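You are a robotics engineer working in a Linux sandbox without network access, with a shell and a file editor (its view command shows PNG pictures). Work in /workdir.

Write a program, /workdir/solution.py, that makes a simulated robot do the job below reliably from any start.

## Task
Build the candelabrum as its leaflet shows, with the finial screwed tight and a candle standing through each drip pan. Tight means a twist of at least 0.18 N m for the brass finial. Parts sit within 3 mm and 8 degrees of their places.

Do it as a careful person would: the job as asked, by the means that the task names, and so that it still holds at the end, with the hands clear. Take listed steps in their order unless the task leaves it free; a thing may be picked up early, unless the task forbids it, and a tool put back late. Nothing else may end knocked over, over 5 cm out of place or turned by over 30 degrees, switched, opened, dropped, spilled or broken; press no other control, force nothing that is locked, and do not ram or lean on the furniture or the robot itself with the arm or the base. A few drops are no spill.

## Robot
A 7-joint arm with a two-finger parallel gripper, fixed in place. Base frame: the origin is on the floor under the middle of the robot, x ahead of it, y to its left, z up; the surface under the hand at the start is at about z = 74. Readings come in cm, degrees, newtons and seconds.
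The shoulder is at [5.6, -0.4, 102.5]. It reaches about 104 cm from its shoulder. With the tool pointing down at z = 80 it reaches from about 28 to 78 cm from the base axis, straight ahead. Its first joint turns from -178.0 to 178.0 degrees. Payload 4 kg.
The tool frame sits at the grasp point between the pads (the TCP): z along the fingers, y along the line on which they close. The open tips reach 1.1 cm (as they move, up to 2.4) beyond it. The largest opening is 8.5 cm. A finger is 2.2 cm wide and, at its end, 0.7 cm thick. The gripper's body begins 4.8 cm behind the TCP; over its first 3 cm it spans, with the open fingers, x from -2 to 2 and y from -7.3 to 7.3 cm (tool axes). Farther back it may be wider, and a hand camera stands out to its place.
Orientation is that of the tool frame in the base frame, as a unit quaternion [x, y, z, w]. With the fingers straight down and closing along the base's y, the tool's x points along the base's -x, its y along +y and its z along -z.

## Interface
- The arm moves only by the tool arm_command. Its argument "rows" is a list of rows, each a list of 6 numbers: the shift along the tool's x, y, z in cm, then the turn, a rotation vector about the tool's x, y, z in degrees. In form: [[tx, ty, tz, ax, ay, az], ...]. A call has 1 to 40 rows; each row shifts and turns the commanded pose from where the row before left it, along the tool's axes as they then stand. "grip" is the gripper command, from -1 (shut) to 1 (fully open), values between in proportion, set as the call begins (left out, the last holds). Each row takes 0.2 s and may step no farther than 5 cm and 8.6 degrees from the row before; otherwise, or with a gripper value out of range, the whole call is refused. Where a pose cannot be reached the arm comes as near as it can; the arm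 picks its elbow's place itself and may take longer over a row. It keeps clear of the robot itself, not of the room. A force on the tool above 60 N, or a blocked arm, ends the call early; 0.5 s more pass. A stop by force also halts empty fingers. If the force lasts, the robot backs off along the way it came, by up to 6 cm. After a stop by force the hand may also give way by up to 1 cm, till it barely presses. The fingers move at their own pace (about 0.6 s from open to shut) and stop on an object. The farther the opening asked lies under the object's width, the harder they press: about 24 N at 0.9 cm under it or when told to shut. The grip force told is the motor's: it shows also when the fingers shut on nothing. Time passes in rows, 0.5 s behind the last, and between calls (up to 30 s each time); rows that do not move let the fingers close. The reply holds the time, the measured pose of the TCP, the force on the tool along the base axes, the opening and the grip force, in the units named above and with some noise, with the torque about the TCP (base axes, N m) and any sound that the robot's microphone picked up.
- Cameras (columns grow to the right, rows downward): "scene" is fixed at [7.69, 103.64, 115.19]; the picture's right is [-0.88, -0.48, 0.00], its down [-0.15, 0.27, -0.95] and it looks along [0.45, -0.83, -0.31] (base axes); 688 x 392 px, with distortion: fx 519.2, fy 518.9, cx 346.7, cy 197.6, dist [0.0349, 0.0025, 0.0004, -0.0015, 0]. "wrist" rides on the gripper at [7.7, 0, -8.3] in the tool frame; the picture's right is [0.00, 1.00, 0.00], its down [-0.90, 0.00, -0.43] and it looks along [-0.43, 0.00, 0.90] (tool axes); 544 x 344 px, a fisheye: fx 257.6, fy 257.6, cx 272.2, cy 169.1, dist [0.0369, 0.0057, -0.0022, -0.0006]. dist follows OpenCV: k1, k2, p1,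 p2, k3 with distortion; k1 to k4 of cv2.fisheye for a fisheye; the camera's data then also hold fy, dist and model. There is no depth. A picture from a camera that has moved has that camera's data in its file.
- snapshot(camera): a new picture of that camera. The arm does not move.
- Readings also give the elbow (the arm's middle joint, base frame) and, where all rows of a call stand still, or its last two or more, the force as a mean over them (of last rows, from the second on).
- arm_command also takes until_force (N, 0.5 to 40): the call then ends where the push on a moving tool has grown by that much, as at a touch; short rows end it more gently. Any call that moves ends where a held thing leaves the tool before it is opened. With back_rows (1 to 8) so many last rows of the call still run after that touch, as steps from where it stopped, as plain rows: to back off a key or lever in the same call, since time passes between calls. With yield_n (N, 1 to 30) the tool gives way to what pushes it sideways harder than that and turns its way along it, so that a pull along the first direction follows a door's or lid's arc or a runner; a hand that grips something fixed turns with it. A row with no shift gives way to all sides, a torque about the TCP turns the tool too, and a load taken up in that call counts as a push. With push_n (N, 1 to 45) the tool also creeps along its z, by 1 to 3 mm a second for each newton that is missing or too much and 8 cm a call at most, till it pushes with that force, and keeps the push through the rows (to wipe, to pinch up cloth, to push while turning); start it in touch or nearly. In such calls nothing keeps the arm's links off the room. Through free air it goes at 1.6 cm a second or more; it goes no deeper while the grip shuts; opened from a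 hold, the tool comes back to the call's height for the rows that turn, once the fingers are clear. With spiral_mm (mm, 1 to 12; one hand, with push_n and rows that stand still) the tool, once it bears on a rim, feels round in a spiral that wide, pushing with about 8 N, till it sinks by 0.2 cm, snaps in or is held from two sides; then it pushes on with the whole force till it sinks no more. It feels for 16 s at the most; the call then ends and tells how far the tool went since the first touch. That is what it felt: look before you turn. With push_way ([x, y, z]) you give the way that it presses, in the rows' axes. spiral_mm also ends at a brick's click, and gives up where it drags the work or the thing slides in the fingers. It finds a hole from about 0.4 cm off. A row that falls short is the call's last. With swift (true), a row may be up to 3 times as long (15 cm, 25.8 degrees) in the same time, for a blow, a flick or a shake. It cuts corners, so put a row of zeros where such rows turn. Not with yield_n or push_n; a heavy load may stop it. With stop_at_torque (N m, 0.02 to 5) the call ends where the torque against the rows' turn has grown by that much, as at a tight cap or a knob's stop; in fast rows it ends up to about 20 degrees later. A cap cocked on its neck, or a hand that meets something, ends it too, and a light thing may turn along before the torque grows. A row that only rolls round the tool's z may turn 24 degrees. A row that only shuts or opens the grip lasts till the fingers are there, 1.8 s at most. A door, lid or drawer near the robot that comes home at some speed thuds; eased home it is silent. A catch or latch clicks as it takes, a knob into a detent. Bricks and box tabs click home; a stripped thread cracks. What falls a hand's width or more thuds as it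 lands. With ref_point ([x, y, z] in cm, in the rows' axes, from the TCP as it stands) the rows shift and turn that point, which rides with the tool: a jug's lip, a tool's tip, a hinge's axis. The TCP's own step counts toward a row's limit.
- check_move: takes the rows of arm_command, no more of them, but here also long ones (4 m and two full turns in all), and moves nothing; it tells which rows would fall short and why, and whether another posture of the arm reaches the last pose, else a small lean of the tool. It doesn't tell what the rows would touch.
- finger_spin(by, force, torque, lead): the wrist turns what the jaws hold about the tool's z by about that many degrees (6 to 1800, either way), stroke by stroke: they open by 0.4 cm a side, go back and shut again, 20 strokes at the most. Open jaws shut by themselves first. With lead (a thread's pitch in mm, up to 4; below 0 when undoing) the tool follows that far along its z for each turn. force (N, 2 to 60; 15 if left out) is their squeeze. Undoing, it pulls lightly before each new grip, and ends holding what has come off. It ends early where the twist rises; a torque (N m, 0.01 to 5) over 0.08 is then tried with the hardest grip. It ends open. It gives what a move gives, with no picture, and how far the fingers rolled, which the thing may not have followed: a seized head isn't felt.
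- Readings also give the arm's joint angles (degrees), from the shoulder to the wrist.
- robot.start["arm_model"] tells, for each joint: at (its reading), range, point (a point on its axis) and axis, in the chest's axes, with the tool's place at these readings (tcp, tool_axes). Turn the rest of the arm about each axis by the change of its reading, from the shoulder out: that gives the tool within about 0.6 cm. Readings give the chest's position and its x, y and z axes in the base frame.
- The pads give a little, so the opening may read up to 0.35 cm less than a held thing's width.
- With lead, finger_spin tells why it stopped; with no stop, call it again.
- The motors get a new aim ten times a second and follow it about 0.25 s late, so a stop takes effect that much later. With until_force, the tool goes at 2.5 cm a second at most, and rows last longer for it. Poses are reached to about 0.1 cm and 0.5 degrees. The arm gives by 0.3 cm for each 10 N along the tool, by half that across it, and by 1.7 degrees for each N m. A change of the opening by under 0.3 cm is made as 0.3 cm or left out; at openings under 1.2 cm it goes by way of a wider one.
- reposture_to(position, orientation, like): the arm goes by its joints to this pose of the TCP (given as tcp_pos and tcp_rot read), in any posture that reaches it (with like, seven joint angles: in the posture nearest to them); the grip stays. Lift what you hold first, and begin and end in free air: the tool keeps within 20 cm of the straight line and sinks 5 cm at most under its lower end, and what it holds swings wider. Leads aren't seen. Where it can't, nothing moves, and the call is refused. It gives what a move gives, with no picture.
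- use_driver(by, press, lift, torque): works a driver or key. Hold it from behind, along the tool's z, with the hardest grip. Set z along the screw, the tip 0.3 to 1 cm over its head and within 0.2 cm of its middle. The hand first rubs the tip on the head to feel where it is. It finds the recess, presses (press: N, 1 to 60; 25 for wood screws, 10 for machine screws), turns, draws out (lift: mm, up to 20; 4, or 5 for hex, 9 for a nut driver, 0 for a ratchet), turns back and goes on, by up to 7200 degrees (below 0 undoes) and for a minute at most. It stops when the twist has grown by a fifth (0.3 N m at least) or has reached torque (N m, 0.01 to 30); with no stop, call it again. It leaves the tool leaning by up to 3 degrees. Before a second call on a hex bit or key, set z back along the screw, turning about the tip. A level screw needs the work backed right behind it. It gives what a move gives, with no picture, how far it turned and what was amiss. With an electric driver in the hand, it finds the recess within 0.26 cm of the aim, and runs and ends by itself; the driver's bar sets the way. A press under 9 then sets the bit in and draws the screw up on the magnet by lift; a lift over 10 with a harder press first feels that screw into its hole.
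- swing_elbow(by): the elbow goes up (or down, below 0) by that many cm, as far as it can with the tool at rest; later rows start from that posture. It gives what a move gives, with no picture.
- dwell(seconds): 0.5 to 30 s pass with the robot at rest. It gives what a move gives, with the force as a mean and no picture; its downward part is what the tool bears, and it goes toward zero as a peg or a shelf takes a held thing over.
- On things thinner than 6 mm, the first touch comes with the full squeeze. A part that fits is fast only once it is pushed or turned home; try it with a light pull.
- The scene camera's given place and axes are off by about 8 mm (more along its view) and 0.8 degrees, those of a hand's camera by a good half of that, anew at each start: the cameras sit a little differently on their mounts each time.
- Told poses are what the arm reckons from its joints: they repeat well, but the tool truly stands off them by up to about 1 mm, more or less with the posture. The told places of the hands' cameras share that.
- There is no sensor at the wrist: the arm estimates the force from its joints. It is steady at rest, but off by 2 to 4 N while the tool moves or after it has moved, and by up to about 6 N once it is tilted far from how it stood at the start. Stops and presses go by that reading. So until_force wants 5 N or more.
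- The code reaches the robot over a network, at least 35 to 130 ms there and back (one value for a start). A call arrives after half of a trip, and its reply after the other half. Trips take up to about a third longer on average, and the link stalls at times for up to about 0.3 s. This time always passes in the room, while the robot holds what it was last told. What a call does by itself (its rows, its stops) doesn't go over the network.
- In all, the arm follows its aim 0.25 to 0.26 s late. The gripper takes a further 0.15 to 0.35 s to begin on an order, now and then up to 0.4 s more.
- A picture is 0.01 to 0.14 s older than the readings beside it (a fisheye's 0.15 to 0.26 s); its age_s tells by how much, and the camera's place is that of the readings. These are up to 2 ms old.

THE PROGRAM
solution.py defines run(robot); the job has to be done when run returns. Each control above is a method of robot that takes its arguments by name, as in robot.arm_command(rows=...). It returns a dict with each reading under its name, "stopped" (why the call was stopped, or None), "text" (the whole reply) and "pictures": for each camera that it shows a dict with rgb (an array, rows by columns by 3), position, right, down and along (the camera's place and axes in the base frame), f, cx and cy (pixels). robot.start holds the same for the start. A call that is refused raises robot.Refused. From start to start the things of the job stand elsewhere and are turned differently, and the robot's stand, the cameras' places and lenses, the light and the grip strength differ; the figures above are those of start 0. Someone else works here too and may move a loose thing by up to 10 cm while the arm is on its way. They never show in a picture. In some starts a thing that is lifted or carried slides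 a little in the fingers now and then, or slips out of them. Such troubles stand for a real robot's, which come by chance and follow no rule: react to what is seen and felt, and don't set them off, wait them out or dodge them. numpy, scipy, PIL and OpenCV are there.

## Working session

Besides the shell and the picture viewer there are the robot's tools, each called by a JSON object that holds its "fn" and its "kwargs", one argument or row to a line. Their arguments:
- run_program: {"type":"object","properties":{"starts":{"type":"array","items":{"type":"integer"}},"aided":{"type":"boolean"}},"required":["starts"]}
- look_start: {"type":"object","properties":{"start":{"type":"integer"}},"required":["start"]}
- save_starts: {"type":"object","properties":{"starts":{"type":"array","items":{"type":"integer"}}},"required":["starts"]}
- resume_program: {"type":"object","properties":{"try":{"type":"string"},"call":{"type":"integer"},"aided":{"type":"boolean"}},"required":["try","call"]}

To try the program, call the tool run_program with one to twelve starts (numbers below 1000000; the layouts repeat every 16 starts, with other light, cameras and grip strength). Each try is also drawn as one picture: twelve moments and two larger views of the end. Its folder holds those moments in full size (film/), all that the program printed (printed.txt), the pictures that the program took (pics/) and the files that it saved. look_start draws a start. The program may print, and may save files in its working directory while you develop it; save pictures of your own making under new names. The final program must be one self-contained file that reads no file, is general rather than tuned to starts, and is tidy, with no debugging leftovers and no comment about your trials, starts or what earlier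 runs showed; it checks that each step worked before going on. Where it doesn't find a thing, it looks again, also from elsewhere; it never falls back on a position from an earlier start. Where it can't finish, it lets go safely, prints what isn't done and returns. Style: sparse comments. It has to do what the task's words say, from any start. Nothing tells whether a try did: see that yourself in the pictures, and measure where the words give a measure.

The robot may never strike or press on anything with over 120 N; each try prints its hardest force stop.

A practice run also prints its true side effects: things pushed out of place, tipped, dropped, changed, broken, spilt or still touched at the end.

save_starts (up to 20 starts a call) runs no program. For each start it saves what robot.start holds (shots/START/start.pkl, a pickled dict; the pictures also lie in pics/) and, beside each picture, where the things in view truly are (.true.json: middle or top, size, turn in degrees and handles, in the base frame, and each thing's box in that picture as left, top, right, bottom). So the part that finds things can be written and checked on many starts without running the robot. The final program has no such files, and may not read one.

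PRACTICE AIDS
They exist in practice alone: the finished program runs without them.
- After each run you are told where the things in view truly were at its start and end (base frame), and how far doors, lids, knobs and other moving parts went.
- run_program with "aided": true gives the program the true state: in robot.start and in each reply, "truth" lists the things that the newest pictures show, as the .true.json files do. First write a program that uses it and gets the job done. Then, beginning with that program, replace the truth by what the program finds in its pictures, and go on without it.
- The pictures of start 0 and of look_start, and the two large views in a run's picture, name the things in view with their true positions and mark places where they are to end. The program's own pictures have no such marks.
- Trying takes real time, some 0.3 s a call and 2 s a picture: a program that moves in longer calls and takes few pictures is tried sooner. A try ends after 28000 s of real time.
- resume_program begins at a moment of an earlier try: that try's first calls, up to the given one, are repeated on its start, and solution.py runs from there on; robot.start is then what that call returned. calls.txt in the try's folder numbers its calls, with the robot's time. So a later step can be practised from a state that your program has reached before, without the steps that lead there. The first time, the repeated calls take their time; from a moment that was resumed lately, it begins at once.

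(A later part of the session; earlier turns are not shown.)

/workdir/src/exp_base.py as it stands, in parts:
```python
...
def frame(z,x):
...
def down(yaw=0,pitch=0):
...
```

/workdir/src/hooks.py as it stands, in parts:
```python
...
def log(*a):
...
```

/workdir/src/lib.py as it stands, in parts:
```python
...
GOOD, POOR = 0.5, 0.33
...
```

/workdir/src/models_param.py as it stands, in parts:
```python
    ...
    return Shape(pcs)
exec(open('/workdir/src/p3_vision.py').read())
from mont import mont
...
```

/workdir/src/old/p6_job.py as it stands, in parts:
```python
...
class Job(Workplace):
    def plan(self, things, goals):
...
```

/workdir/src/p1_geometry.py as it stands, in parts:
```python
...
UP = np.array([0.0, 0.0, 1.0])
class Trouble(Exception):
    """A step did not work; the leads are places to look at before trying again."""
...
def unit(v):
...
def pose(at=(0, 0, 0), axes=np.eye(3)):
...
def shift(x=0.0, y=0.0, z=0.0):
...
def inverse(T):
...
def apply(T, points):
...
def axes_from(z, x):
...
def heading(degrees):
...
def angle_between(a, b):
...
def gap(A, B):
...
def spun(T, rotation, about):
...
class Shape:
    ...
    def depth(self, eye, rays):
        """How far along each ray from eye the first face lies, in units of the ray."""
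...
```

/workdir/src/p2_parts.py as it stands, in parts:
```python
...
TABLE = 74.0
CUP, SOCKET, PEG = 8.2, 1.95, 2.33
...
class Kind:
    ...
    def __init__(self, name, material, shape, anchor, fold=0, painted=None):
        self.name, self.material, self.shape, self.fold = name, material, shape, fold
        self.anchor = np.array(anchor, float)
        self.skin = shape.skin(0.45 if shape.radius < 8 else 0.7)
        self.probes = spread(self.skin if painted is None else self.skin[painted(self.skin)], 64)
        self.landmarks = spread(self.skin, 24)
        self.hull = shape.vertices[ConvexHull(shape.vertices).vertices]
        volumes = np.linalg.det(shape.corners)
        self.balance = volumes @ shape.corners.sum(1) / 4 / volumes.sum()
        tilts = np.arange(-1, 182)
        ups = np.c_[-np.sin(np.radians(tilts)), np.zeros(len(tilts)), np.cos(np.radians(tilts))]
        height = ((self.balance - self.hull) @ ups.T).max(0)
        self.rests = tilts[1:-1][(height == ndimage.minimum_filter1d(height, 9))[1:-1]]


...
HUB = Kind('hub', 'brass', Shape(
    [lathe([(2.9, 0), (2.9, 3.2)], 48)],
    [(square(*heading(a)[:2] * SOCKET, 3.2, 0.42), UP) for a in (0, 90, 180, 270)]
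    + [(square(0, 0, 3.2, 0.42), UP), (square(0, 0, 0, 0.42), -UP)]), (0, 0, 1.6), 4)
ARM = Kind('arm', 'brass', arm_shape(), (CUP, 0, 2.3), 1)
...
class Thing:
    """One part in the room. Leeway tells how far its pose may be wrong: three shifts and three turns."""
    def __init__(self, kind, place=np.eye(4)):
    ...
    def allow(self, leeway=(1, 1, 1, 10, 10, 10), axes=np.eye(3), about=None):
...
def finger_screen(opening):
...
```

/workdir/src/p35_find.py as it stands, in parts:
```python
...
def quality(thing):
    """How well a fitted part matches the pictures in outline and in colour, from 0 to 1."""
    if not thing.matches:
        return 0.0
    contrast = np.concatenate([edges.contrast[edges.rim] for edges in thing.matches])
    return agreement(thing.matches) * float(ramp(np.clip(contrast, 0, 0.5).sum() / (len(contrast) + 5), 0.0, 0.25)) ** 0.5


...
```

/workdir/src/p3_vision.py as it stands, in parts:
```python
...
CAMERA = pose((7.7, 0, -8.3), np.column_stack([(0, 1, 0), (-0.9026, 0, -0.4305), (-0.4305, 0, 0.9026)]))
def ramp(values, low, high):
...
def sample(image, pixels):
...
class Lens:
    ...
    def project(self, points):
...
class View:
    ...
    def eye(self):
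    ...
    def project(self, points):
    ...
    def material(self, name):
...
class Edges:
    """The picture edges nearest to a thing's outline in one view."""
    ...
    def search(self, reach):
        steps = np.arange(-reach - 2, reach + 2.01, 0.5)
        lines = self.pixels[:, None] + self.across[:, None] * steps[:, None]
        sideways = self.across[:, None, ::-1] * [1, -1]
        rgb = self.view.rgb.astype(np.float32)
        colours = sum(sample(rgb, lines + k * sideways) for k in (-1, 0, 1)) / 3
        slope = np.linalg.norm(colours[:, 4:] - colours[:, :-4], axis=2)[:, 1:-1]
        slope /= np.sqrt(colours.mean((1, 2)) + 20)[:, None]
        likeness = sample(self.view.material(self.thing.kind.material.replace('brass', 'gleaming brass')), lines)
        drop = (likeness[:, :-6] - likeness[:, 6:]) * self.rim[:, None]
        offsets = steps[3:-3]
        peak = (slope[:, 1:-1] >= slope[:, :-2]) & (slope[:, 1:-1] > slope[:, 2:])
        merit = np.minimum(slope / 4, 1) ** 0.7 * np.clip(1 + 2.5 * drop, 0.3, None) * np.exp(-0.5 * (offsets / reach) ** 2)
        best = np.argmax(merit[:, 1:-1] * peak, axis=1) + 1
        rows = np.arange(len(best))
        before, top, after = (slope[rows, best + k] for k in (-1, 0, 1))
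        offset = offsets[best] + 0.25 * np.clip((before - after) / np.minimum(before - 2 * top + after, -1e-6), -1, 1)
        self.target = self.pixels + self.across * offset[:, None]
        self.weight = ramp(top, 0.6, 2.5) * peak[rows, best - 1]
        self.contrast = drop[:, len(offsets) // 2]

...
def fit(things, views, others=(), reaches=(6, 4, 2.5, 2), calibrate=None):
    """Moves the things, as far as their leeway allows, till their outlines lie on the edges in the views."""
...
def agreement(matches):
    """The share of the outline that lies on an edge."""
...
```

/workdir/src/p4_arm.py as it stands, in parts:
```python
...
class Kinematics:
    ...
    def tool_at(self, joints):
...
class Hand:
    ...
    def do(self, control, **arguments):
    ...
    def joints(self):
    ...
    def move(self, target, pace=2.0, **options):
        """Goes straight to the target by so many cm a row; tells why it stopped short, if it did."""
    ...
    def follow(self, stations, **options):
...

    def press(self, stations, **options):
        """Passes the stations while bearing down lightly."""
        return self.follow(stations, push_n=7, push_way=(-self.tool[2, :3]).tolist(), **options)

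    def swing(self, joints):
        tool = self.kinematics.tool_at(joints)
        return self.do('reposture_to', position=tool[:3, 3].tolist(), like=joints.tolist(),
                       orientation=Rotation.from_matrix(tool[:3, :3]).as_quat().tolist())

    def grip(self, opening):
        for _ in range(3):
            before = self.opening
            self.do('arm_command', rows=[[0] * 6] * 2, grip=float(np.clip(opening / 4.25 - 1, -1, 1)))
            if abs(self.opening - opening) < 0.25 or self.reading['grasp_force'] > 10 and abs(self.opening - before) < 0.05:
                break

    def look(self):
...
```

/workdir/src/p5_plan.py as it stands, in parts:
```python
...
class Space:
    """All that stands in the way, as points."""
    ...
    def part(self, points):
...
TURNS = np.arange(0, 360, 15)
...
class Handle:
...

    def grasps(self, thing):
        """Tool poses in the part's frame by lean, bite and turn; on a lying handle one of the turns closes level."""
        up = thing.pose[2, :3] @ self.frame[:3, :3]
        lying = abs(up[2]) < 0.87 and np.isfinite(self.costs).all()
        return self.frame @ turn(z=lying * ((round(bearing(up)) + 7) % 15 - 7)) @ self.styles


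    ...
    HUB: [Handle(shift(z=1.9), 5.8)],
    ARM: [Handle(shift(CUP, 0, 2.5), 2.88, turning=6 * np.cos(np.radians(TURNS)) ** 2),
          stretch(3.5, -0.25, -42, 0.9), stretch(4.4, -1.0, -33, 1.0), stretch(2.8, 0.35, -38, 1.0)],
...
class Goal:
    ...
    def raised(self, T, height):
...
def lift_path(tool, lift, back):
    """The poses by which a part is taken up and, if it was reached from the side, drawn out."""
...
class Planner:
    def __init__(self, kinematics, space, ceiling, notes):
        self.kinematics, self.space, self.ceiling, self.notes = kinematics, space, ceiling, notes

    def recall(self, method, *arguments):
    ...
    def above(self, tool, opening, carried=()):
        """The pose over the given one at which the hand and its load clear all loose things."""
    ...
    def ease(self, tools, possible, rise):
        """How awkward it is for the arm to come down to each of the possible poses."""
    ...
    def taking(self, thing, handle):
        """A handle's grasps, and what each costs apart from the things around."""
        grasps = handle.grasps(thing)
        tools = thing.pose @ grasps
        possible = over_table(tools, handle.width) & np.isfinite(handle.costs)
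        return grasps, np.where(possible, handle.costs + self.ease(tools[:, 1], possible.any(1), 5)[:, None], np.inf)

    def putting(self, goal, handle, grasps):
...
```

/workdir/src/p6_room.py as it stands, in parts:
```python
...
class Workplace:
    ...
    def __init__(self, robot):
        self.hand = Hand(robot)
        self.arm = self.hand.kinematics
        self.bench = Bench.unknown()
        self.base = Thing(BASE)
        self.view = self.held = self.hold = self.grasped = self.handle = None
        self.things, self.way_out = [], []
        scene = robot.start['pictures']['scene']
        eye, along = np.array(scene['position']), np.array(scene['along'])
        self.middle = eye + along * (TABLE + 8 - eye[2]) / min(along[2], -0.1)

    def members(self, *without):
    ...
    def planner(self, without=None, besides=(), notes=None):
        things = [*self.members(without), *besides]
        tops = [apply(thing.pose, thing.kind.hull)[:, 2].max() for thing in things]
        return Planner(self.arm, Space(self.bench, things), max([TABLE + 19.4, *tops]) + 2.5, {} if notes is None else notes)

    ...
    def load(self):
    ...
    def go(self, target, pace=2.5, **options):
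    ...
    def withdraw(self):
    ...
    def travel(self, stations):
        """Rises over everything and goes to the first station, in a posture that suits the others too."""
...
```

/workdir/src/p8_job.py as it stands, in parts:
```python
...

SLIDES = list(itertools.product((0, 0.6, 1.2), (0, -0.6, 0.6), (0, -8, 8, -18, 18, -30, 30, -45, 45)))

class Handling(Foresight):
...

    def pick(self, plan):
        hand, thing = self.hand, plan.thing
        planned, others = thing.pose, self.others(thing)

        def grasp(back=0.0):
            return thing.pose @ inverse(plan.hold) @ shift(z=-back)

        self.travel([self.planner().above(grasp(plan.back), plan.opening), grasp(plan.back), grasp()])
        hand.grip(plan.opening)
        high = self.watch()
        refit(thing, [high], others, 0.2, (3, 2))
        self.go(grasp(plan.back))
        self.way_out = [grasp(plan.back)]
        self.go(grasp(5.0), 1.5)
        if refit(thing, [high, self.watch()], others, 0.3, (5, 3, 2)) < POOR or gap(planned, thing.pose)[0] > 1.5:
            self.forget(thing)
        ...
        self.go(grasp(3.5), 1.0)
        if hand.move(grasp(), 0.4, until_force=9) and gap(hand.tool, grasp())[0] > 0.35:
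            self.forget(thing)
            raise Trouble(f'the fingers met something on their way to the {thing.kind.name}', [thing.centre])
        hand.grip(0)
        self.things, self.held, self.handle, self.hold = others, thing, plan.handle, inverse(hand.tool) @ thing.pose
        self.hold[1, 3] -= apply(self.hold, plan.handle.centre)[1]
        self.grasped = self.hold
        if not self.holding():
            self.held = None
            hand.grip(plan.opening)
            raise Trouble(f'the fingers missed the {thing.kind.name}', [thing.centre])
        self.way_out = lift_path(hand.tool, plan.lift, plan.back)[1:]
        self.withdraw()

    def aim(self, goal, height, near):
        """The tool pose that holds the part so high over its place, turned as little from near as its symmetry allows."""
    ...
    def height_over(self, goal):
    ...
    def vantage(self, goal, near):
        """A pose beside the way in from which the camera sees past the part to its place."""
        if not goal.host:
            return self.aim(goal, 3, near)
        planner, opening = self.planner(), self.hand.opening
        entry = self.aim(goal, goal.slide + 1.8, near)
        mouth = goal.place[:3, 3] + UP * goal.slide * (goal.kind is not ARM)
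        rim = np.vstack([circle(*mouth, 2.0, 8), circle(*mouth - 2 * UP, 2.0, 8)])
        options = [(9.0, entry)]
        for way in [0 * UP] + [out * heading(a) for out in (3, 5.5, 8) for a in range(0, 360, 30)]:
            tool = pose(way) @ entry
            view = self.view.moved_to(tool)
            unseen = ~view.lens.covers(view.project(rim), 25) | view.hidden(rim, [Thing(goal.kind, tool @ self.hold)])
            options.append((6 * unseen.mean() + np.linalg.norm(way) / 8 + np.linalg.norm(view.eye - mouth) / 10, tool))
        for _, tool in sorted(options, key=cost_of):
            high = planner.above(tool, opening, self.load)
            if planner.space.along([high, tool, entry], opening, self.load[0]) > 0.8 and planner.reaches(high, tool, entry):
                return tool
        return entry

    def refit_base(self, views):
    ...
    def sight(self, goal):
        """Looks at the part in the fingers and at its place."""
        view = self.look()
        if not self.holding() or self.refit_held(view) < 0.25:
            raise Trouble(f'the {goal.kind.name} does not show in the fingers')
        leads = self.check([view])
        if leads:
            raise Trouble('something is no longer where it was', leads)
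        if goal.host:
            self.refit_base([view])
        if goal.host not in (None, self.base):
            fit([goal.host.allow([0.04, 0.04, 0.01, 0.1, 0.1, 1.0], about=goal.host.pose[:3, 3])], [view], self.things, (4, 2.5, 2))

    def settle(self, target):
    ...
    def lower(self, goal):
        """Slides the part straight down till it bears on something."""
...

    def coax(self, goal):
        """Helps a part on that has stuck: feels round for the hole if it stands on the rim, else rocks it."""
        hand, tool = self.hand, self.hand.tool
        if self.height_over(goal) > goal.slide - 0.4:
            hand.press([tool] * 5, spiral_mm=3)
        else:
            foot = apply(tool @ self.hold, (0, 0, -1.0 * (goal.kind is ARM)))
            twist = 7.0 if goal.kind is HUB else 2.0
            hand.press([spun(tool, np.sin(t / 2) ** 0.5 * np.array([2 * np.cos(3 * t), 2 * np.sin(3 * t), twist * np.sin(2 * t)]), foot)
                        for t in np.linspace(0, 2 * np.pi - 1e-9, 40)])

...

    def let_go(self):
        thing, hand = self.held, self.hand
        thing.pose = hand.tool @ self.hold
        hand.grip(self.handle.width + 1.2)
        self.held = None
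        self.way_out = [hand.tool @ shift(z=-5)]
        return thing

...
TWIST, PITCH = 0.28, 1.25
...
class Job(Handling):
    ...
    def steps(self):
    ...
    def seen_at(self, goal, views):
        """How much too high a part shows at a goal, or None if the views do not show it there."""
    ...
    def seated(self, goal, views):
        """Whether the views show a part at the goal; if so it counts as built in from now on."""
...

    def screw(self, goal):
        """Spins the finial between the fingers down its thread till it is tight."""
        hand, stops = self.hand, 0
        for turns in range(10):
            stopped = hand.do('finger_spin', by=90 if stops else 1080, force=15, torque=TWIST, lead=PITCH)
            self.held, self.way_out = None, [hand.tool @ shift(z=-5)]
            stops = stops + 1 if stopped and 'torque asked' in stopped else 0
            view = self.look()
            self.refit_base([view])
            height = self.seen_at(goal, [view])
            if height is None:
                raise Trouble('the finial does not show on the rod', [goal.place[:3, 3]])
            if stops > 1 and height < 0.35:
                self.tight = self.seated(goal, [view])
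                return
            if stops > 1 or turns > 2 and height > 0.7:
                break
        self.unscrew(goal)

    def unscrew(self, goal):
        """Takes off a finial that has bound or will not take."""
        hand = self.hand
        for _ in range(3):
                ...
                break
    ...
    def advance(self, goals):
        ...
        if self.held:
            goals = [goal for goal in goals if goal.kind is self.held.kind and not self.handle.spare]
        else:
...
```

```bash
cd /workdir/src; cp -r /workdir/src /tmp/src_bak_1700; python - <<'E'
def sub(f,a,b,n=1):
    s=open(f).read(); assert s.count(a)>=1,(f,a); open(f,'w').write(s.replace(a,b))
def between(f,a,b,new):
    s=open(f).read(); i=s.index(a); j=s.index(b,i); open(f,'w').write(s[:i]+new+s[j:])
between('p4_arm.py',"    def swing(self, joints):","    def grip(",'''    def swing(self, joints, splits=3):
        """Goes straight by the joints; a way that the robot declines is taken in halves."""
        tool = self.kinematics.tool_at(joints)
        try:
            return self.do('reposture_to', position=tool[:3, 3].tolist(), like=joints.tolist(),
                           orientation=Rotation.from_matrix(tool[:3, :3]).as_quat().tolist())
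        except Refusal:
            if not splits:
                raise
        return self.swing((self.joints + joints) / 2, splits - 1) or self.swing(joints, splits - 1)

''')
sub('p4_arm.py','''    def press(self, stations, **options):
        """Passes the stations while bearing down lightly."""
        return self.follow(stations, push_n=7,''','''    def press(self, stations, force=7, **options):
        """Passes the stations while bearing down lightly."""
        return self.follow(stations, push_n=force,''')
# hub glare
sub('p35_find.py','''    return agreement(thing.matches) * float(ramp(np.clip(contrast, 0, 0.5).sum() / (len(contrast) + 5), 0.0, 0.25)) ** 0.5
''','''    colour = float(ramp(np.clip(contrast, 0, 0.5).sum() / (len(contrast) + 5), 0.0, 0.25)) ** 0.5
    # Glare can turn the hub's flat top white.
    return agreement(thing.matches) * max(colour, 0.65 * (thing.kind is HUB))
''')
sub('p2_parts.py',"        self.anchor = np.array(anchor, float)\n","        self.anchor, self.sheen = np.array(anchor, float), material.replace('brass', 'gleaming brass')\n")
sub('p3_vision.py',"self.thing.kind.material.replace('brass', 'gleaming brass')","self.thing.kind.sheen")
# tabu + visibility
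sub('p5_plan.py','''    def __init__(self, kinematics, space, ceiling, notes):
        self.kinematics, self.space, self.ceiling, self.notes = kinematics, space, ceiling, notes
''','''    def __init__(self, kinematics, space, ceiling, notes, shunned):
        self.kinematics, self.space, self.ceiling, self.notes, self.shunned = kinematics, space, ceiling, notes, shunned
''')
sub('p5_plan.py','''        return grasps, np.where(possible, handle.costs + self.ease(tools[:, 1], possible.any(1), 5)[:, None], np.inf)
''','''        costs = handle.costs + self.ease(tools[:, 1], possible.any(1), 5)[:, None]
        for failed in self.shunned:
            apart = np.abs(tools - failed)
            costs = costs + 2.5 * ((apart[..., :3, :3].max((-1, -2)) < 0.4) & (apart[..., :3, 3].max(-1) < 2))
        return grasps, np.where(possible, costs, np.inf)
''')
sub('p5_plan.py','''    def grasps(self, thing):
''','''    def watching(self, point):
        """Makes the grasps dearer in which the camera cannot see a point of the part."""
        spots = (inverse(self.frame @ self.styles) @ np.r_[point, 1])[..., :3]
        rays = (spots - CAMERA[:3, 3]).reshape(-1, 3)
        sights = unit(rays) @ CAMERA[:3, :3]
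        hidden = (finger_screen(round(self.width, 1)).depth(CAMERA[:3, 3], rays) < 1) | (np.abs(sights[:, :2]) > (0.75, 0.55)).any(1)
        hidden |= np.linalg.norm(np.cross(unit(rays), CAMERA[:3, 3]), axis=1) < self.width / 2
        self.costs = self.costs + 1.5 * hidden.reshape(self.costs.shape)
        return self

    def grasps(self, thing):
''')
sub('p5_plan.py',"turning=6 * np.cos(np.radians(TURNS)) ** 2),","turning=6 * np.cos(np.radians(TURNS)) ** 2).watching((1.0, 0, 0.5)),")
sub('p6_room.py',"        self.things, self.way_out = [], []\n","        self.things, self.way_out, self.shunned = [], [], []\n")
sub('p6_room.py',"        return Planner(self.arm, Space(self.bench, things), max([TABLE + 19.4, *tops]) + 2.5, {} if notes is None else notes)",
"        ceiling = max([TABLE + 19.4, *tops]) + 2.5\n        return Planner(self.arm, Space(self.bench, things), ceiling, {} if notes is None else notes, self.shunned)")
sub('p8_job.py',"        self.travel([self.planner().above(grasp(plan.back), plan.opening)","        self.shunned.append(grasp())\n        self.travel([self.planner().above(grasp(plan.back), plan.opening)")
sub('p8_job.py',"        self.way_out = lift_path(hand.tool, plan.lift, plan.back)[1:]\n","        self.way_out, self.shunned, self.misheld = lift_path(hand.tool, plan.lift, plan.back)[1:], [], False\n")
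# in-hand fit
between('p8_job.py',"SLIDES = list(","    def pick(self, plan):",'''SLIDE = np.array([0.35, 0.35, 5.0, 5.0])


class Handling(Foresight):
    misheld = False

    def holding(self):
        return abs(self.hand.opening - self.handle.width) < 0.6 and self.hand.reading['grasp_force'] > 8

    def fit_in_hand(self, view, hold):
        twin = Thing(self.held.kind, view.tool @ hold)
        axes = axes_from(twin.pose[:3, :3] @ self.handle.frame[:3, 2], view.tool[:3, 1])
        twin.allow([0.04, 0.025, 0.025, 0.4, 0.2, 1.0], axes, apply(twin.pose, self.handle.centre))
        fit([twin], [view], self.things)
        twin.quality = quality(twin)
        return twin

    def slid(self, slides):
        """The holds after slides: two shifts along the pads, a swivel between them and a roll, each in units of SLIDE."""
        centre, axis = apply(self.grasped, self.handle.centre), self.grasped[:3, :3] @ self.handle.frame[:3, 2]
        aside, along, swivel, roll = (slides * SLIDE).T[..., None]
        turns = Rotation.from_rotvec(swivel * [0, 1, 0], degrees=True)
        turns = turns * Rotation.from_rotvec(roll * axis * bool(self.held.kind.fold), degrees=True)
        moves = np.tile(np.eye(4), (len(slides), 1, 1))
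        moves[:, :3, :3], moves[:, :3, 3] = turns.as_matrix(), centre - turns.apply(centre) + aside * [1, 0, 0] + along * [0, 0, 1]
        return moves @ self.grasped

    def likely_slides(self, view, scope):
        """The slides that best bring the held part's outline onto edges."""
        edges = Edges(Thing(self.held.kind, view.tool @ self.grasped), view, self.members(), 2)
        layers = np.dstack([view.rgb.astype(np.float32), view.material(self.held.kind.sheen)])
        rng = np.random.default_rng(0)
        slides = 1.2 * scope * rng.normal(size=(1, 4000, 4))
        for blur, step in ((2.0, 0.25), (1.2, 0.15), (0.7, 0.08), (0.7, 0.04), (0.7, 0)):
            places = view.tool @ self.slid(slides.reshape(-1, 4))
            pixels = view.project(edges.local @ places[:, :3, :3].transpose(0, 2, 1) + places[:, None, :3, 3])
            soft = cv2.GaussianBlur(layers, (0, 0), blur)
            inner, outer = (sample(soft, pixels + side * (0.5 + blur) * edges.across) for side in (-1, 1))
            slope = np.linalg.norm((inner - outer)[..., :3], axis=-1) / np.sqrt((inner + outer)[..., :3].mean(-1) / 2 + 20)
            merit = (np.minimum(slope / 4, 1) ** 0.7 * np.maximum(1 + 1.5 * (inner - outer)[..., 3] * edges.rim, 0.3)).sum(1)
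            merit = np.log(merit + 0.1).reshape(slides.shape[:2]) - 0.015 * ((slides / scope) ** 2).sum(-1)
            if blur == 2.0:
                best = slides[0, np.argsort(-merit[0])[:150]]
                best = np.array([slide for k, slide in enumerate(best) if (np.linalg.norm(best[:k] - slide, axis=1) > 0.6).all()][:10])
            else:
                best = slides[np.arange(len(slides)), merit.argmax(1)]
            slides = best[:, None] + step * rng.normal(size=(len(best), 100, 4)) * (np.arange(100) > 0)[:, None]
        return best

    def refit_held(self, view):
        """Finds how the part sits in the fingers: as it was taken, unless it clearly shows to have slid."""
        load, view.load = view.load, None
        steady = self.fit_in_hand(view, self.grasped)
        options = [(steady.quality + 0.07, steady)]
        for scope, enough in ((np.ones(4), 0.85), (np.array([1.5, 1.5, 5, 1.5]), 0.42)):
            if max(options, key=cost_of)[0] < enough:
                slides = np.vstack([self.likely_slides(view, scope)])
                for slide, hold in zip(slides, self.slid(slides)):
                    twin = self.fit_in_hand(view, hold)
                    options.append((twin.quality - min(0.012 * slide @ slide, 0.12), twin))
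        best, view.load = max(options, key=cost_of)[1], load
        if best.quality > 0.25:
            self.hold = inverse(view.tool) @ best.pose
            self.held.pose = load.pose = best.pose
        return best.quality

'''.replace("np.vstack([self.likely_slides(view, scope)])","self.likely_slides(view, scope)"))
sub('p8_job.py','''        if not self.holding() or self.refit_held(view) < 0.25:
            raise Trouble(f'the {goal.kind.name} does not show in the fingers')
''','''        if not self.holding():
            raise Trouble(f'the {goal.kind.name} left the fingers')
        if self.refit_held(view) < 0.25 and goal.host:
            self.misheld = True
            raise Trouble(f'the {goal.kind.name} does not show clearly in the fingers')
''')
between('p8_job.py',"    def coax(self, goal):","    def let_go(self):",'''    def rock(self, goal):
        """Frees a part that has stuck on its way down."""
        tool = self.hand.tool
        foot = apply(tool @ self.hold, (0, 0, -1.0 * (goal.kind is ARM)))
        sway, twist = 3.0 if goal.kind is ARM else 2.0, 7.0 if goal.kind is HUB else 2.0
        self.hand.press([spun(tool, np.sin(t / 2) ** 0.5 * np.array([sway * np.cos(3 * t), sway * np.sin(3 * t), twist * np.sin(2 * t)]), foot)
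                         for t in np.linspace(0, 2 * np.pi - 1e-9, 40)], 5 if goal.kind is ARM else 7)

    def grope(self, goal):
        """Feels round for the hole. An arm would swivel if it were dragged, so it is tried in steps."""
        hand, tool = self.hand, self.hand.tool
        if goal.kind is not ARM:
            return hand.press([tool] * 5, spiral_mm=4)
        clear = goal.raised(tool, PEG + 0.4 - self.height_over(goal))
        for a in (0, 180, 60, 240, 120, 300):
            hand.move(goal.raised(hand.tool, clear[2, 3] - hand.tool[2, 3]), 0.4)
            self.settle(pose(0.35 * heading(a)) @ clear)
            self.lower(goal)
            if self.height_over(goal) < PEG - 0.8:
                break

    def coax(self, goal, attempt):
        """Helps on a part that has stopped short."""
        if goal.last_bit < self.height_over(goal) < goal.slide - 0.2 and not goal.screwed:
            self.urge(goal, self.rock)
        if self.height_over(goal) > max(goal.last_bit, goal.slide - 0.8 if goal.kind is ARM else 0) and (attempt or goal.kind is not ARM):
            self.urge(goal, self.grope)
        if goal.last_bit < self.height_over(goal) < goal.slide - 0.8:
            self.urge(goal, self.rock)

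    def urge(self, goal, means):
        before = self.height_over(goal)
        means(goal)
        if goal.last_bit < self.height_over(goal) < before - 0.3:
            self.hand.move(goal.raised(self.hand.tool, 0.15))
            self.lower(goal)

    def at_home(self, goal):
        """Whether the held part is as far down as it should be, and not beside its place or askew."""
        place = inverse(goal.place) @ self.hand.tool @ self.hold
        if not goal.host:
            return place[2, 3] < 3 or self.misheld
        return -0.7 < place[2, 3] < goal.last_bit and np.hypot(*place[:2, 3]) < 0.9 and angle_between(place[:3, 2], UP) < 15

    def put(self, goal, near):
        planner, hand, hold = self.planner(), self.hand, self.hold
        vantage = self.vantage(goal, near)
        high = planner.above(vantage, hand.opening, self.load)
        self.travel([high, vantage, self.aim(goal, goal.slide, near), self.aim(goal, 0, near)])
        self.sight(goal)
        for attempt in range(2):
            if gap(hold, self.hold)[0] > 2.5 or gap(hold, self.hold)[1] > 14:
                self.misheld = attempt > 0
                raise Trouble(f'the {goal.kind.name} has slid in the fingers')
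            vantage = self.vantage(goal, near)
            if attempt or gap(hand.tool, vantage)[0] > 1.5:
                self.go(vantage, 1.5)
                self.sight(goal)
            self.go(self.aim(goal, goal.slide + 1.8, near), 1.0)
            self.settle(self.aim(goal, goal.slide + 0.6, near))
            self.way_out = [self.aim(goal, goal.slide + 1.8, near)]
            self.lower(goal)
            if not goal.host:
                return
            self.coax(goal, attempt)
            felt, felt_hold = self.at_home(goal), self.hold
            clearly = self.refit_held(self.look()) > GOOD
            if self.at_home(goal) and (felt or clearly):
                return
            if felt and not clearly and goal.kind is not ARM:
                self.hold = felt_hold
                return
            self.way_out.insert(0, goal.raised(hand.tool, max(self.way_out[0][2, 3] - 1.2 - hand.tool[2, 3], 0)))
            self.withdraw()
        self.misheld = True
        raise Trouble(f'the {goal.kind.name} does not go home')

''')
sub('p8_job.py','''        if not goal.host:
            return place[2, 3] < 3 or self.misheld
''','')
sub('p8_job.py',"if goal.kind is self.held.kind and not self.handle.spare]","if goal.kind is self.held.kind and not (self.handle.spare or self.misheld)]")
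between('p8_job.py',"    def screw(self, goal):","    def unscrew(",'''    def spin(self, by, torque):
        """Turns the finial between the fingers; tells whether the twist rose as high as asked."""
        stopped = self.hand.do('finger_spin', by=by, force=15, torque=torque, lead=PITCH)
        self.held, self.way_out = None, [self.hand.tool @ shift(z=-5)]
        return bool(stopped) and 'torque asked' in stopped

    def screw(self, goal):
        """Spins the finial down its thread till it is tight."""
        for turns in range(9):
            torque = TWIST if turns < 6 else 0.75 * TWIST
            # The twist is read with some noise, so the finial gets a firmer pull and must then hold the twist again.
            firm = self.spin(1080, torque) and (self.spin(120, 1.5 * TWIST) or True) and self.spin(90, torque)
            view = self.look()
            self.refit_base([view])
            height = self.seen_at(goal, [view])
            if height is None:
                raise Trouble('the finial does not show on the rod', [goal.place[:3, 3]])
            if firm and height < 0.35:
                self.tight = self.seated(goal, [view])
                return
            if firm or turns > 2 and height > 0.7:
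                break
        self.unscrew(goal)

''')
sub('p8_job.py','''            # The twist is read with some noise, so the finial gets a firmer pull and must then hold the twist again.
            firm = self.spin(1080, torque) and (self.spin(120, 1.5 * TWIST) or True) and self.spin(90, torque)
''','''            firm = self.spin(1080, torque)
            if firm:
                # The twist is read with some noise, so the finial gets a firmer pull and must then hold the twist again.
                self.spin(120, 1.5 * TWIST)
                firm = self.spin(90, torque)
''')
E
grep -n "def depth" -A22 p1_geometry.py
```

```text
180:    def depth(self, eye, rays):
181-        """How far along each ray from eye the first face lies, in units of the ray."""
182-        corners = self.corners - eye
183-        offset = np.einsum('nd,nd->n', corners[:, 0], self.normals)
184-        facing = offset < -1e-9
185-        result = np.full(len(rays), np.inf)
186-        aim = self.middle - eye
187-        near = np.linalg.norm(np.cross(unit(rays), aim), axis=1) <= self.radius
188-        if facing.any() and near.any():
189-            a, b, c = corners[facing].transpose(1, 0, 2)
190-            d = rays[near]
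191-            hit = (d @ np.cross(a, b).T <= 0) & (d @ np.cross(b, c).T <= 0) & (d @ np.cross(c, a).T <= 0)
192-            slope = np.minimum(d @ self.normals[facing].T, -1e-12)
193-            result[near] = np.where(hit, offset[facing] / slope, np.inf).min(1)
194-        return result
195-
196-    def outline(self, eye, spacing):
197-        """Points on the edges that may show from eye: place, direction, outward normal, whether on the silhouette."""
198-        middle = self.ends.mean(1)
199-        sight = unit(eye - middle)
200-        facing = np.einsum('nkd,nd->nk', self.sides, sight)
201-        rim = (facing[:, 0] > 0) != (facing[:, 1] > 0)
202-        span = self.ends[:, 1] - self.ends[:, 0]
```

```bash
cd /workdir; ls; ls src; wc -l src/p*_*.py
```

```text
__pycache__
build.sh
pics
runs
shots
solution.py
src
start0
v
P3.pkl
cam0.py
dev.py
dv.sh
e1.py
e2.py
e3.py
e4.py
exp_base.py
held.py
hooks.py
lg.sh
lib.py
meas.py
models_param.py
mont.py
old
p1_geometry.py
p2_parts.py
p35_find.py
p3_vision.py
p4_arm.py
p5_plan.py
p6_room.py
p7_stock.py
p8_job.py
sf2.py
shapefit.py
show.py
smoke.py
t1.py
t10.py
t11.py
t12.py
t13.py
t14.py
t15.py
t16.py
t16r.sh
t16s.py
t17.py
t2.py
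t3.py
t4.py
t5.py
t6.py
t7.py
t8.py
t9.py
x1.py
x2.py
x3.py
x4.py
x5.py
   214 src/p1_geometry.py
   157 src/p2_parts.py
   280 src/p35_find.py
   274 src/p3_vision.py
   172 src/p4_arm.py
   339 src/p5_plan.py
   129 src/p6_room.py
   135 src/p7_stock.py
   577 src/p8_job.py
  2277 total
```

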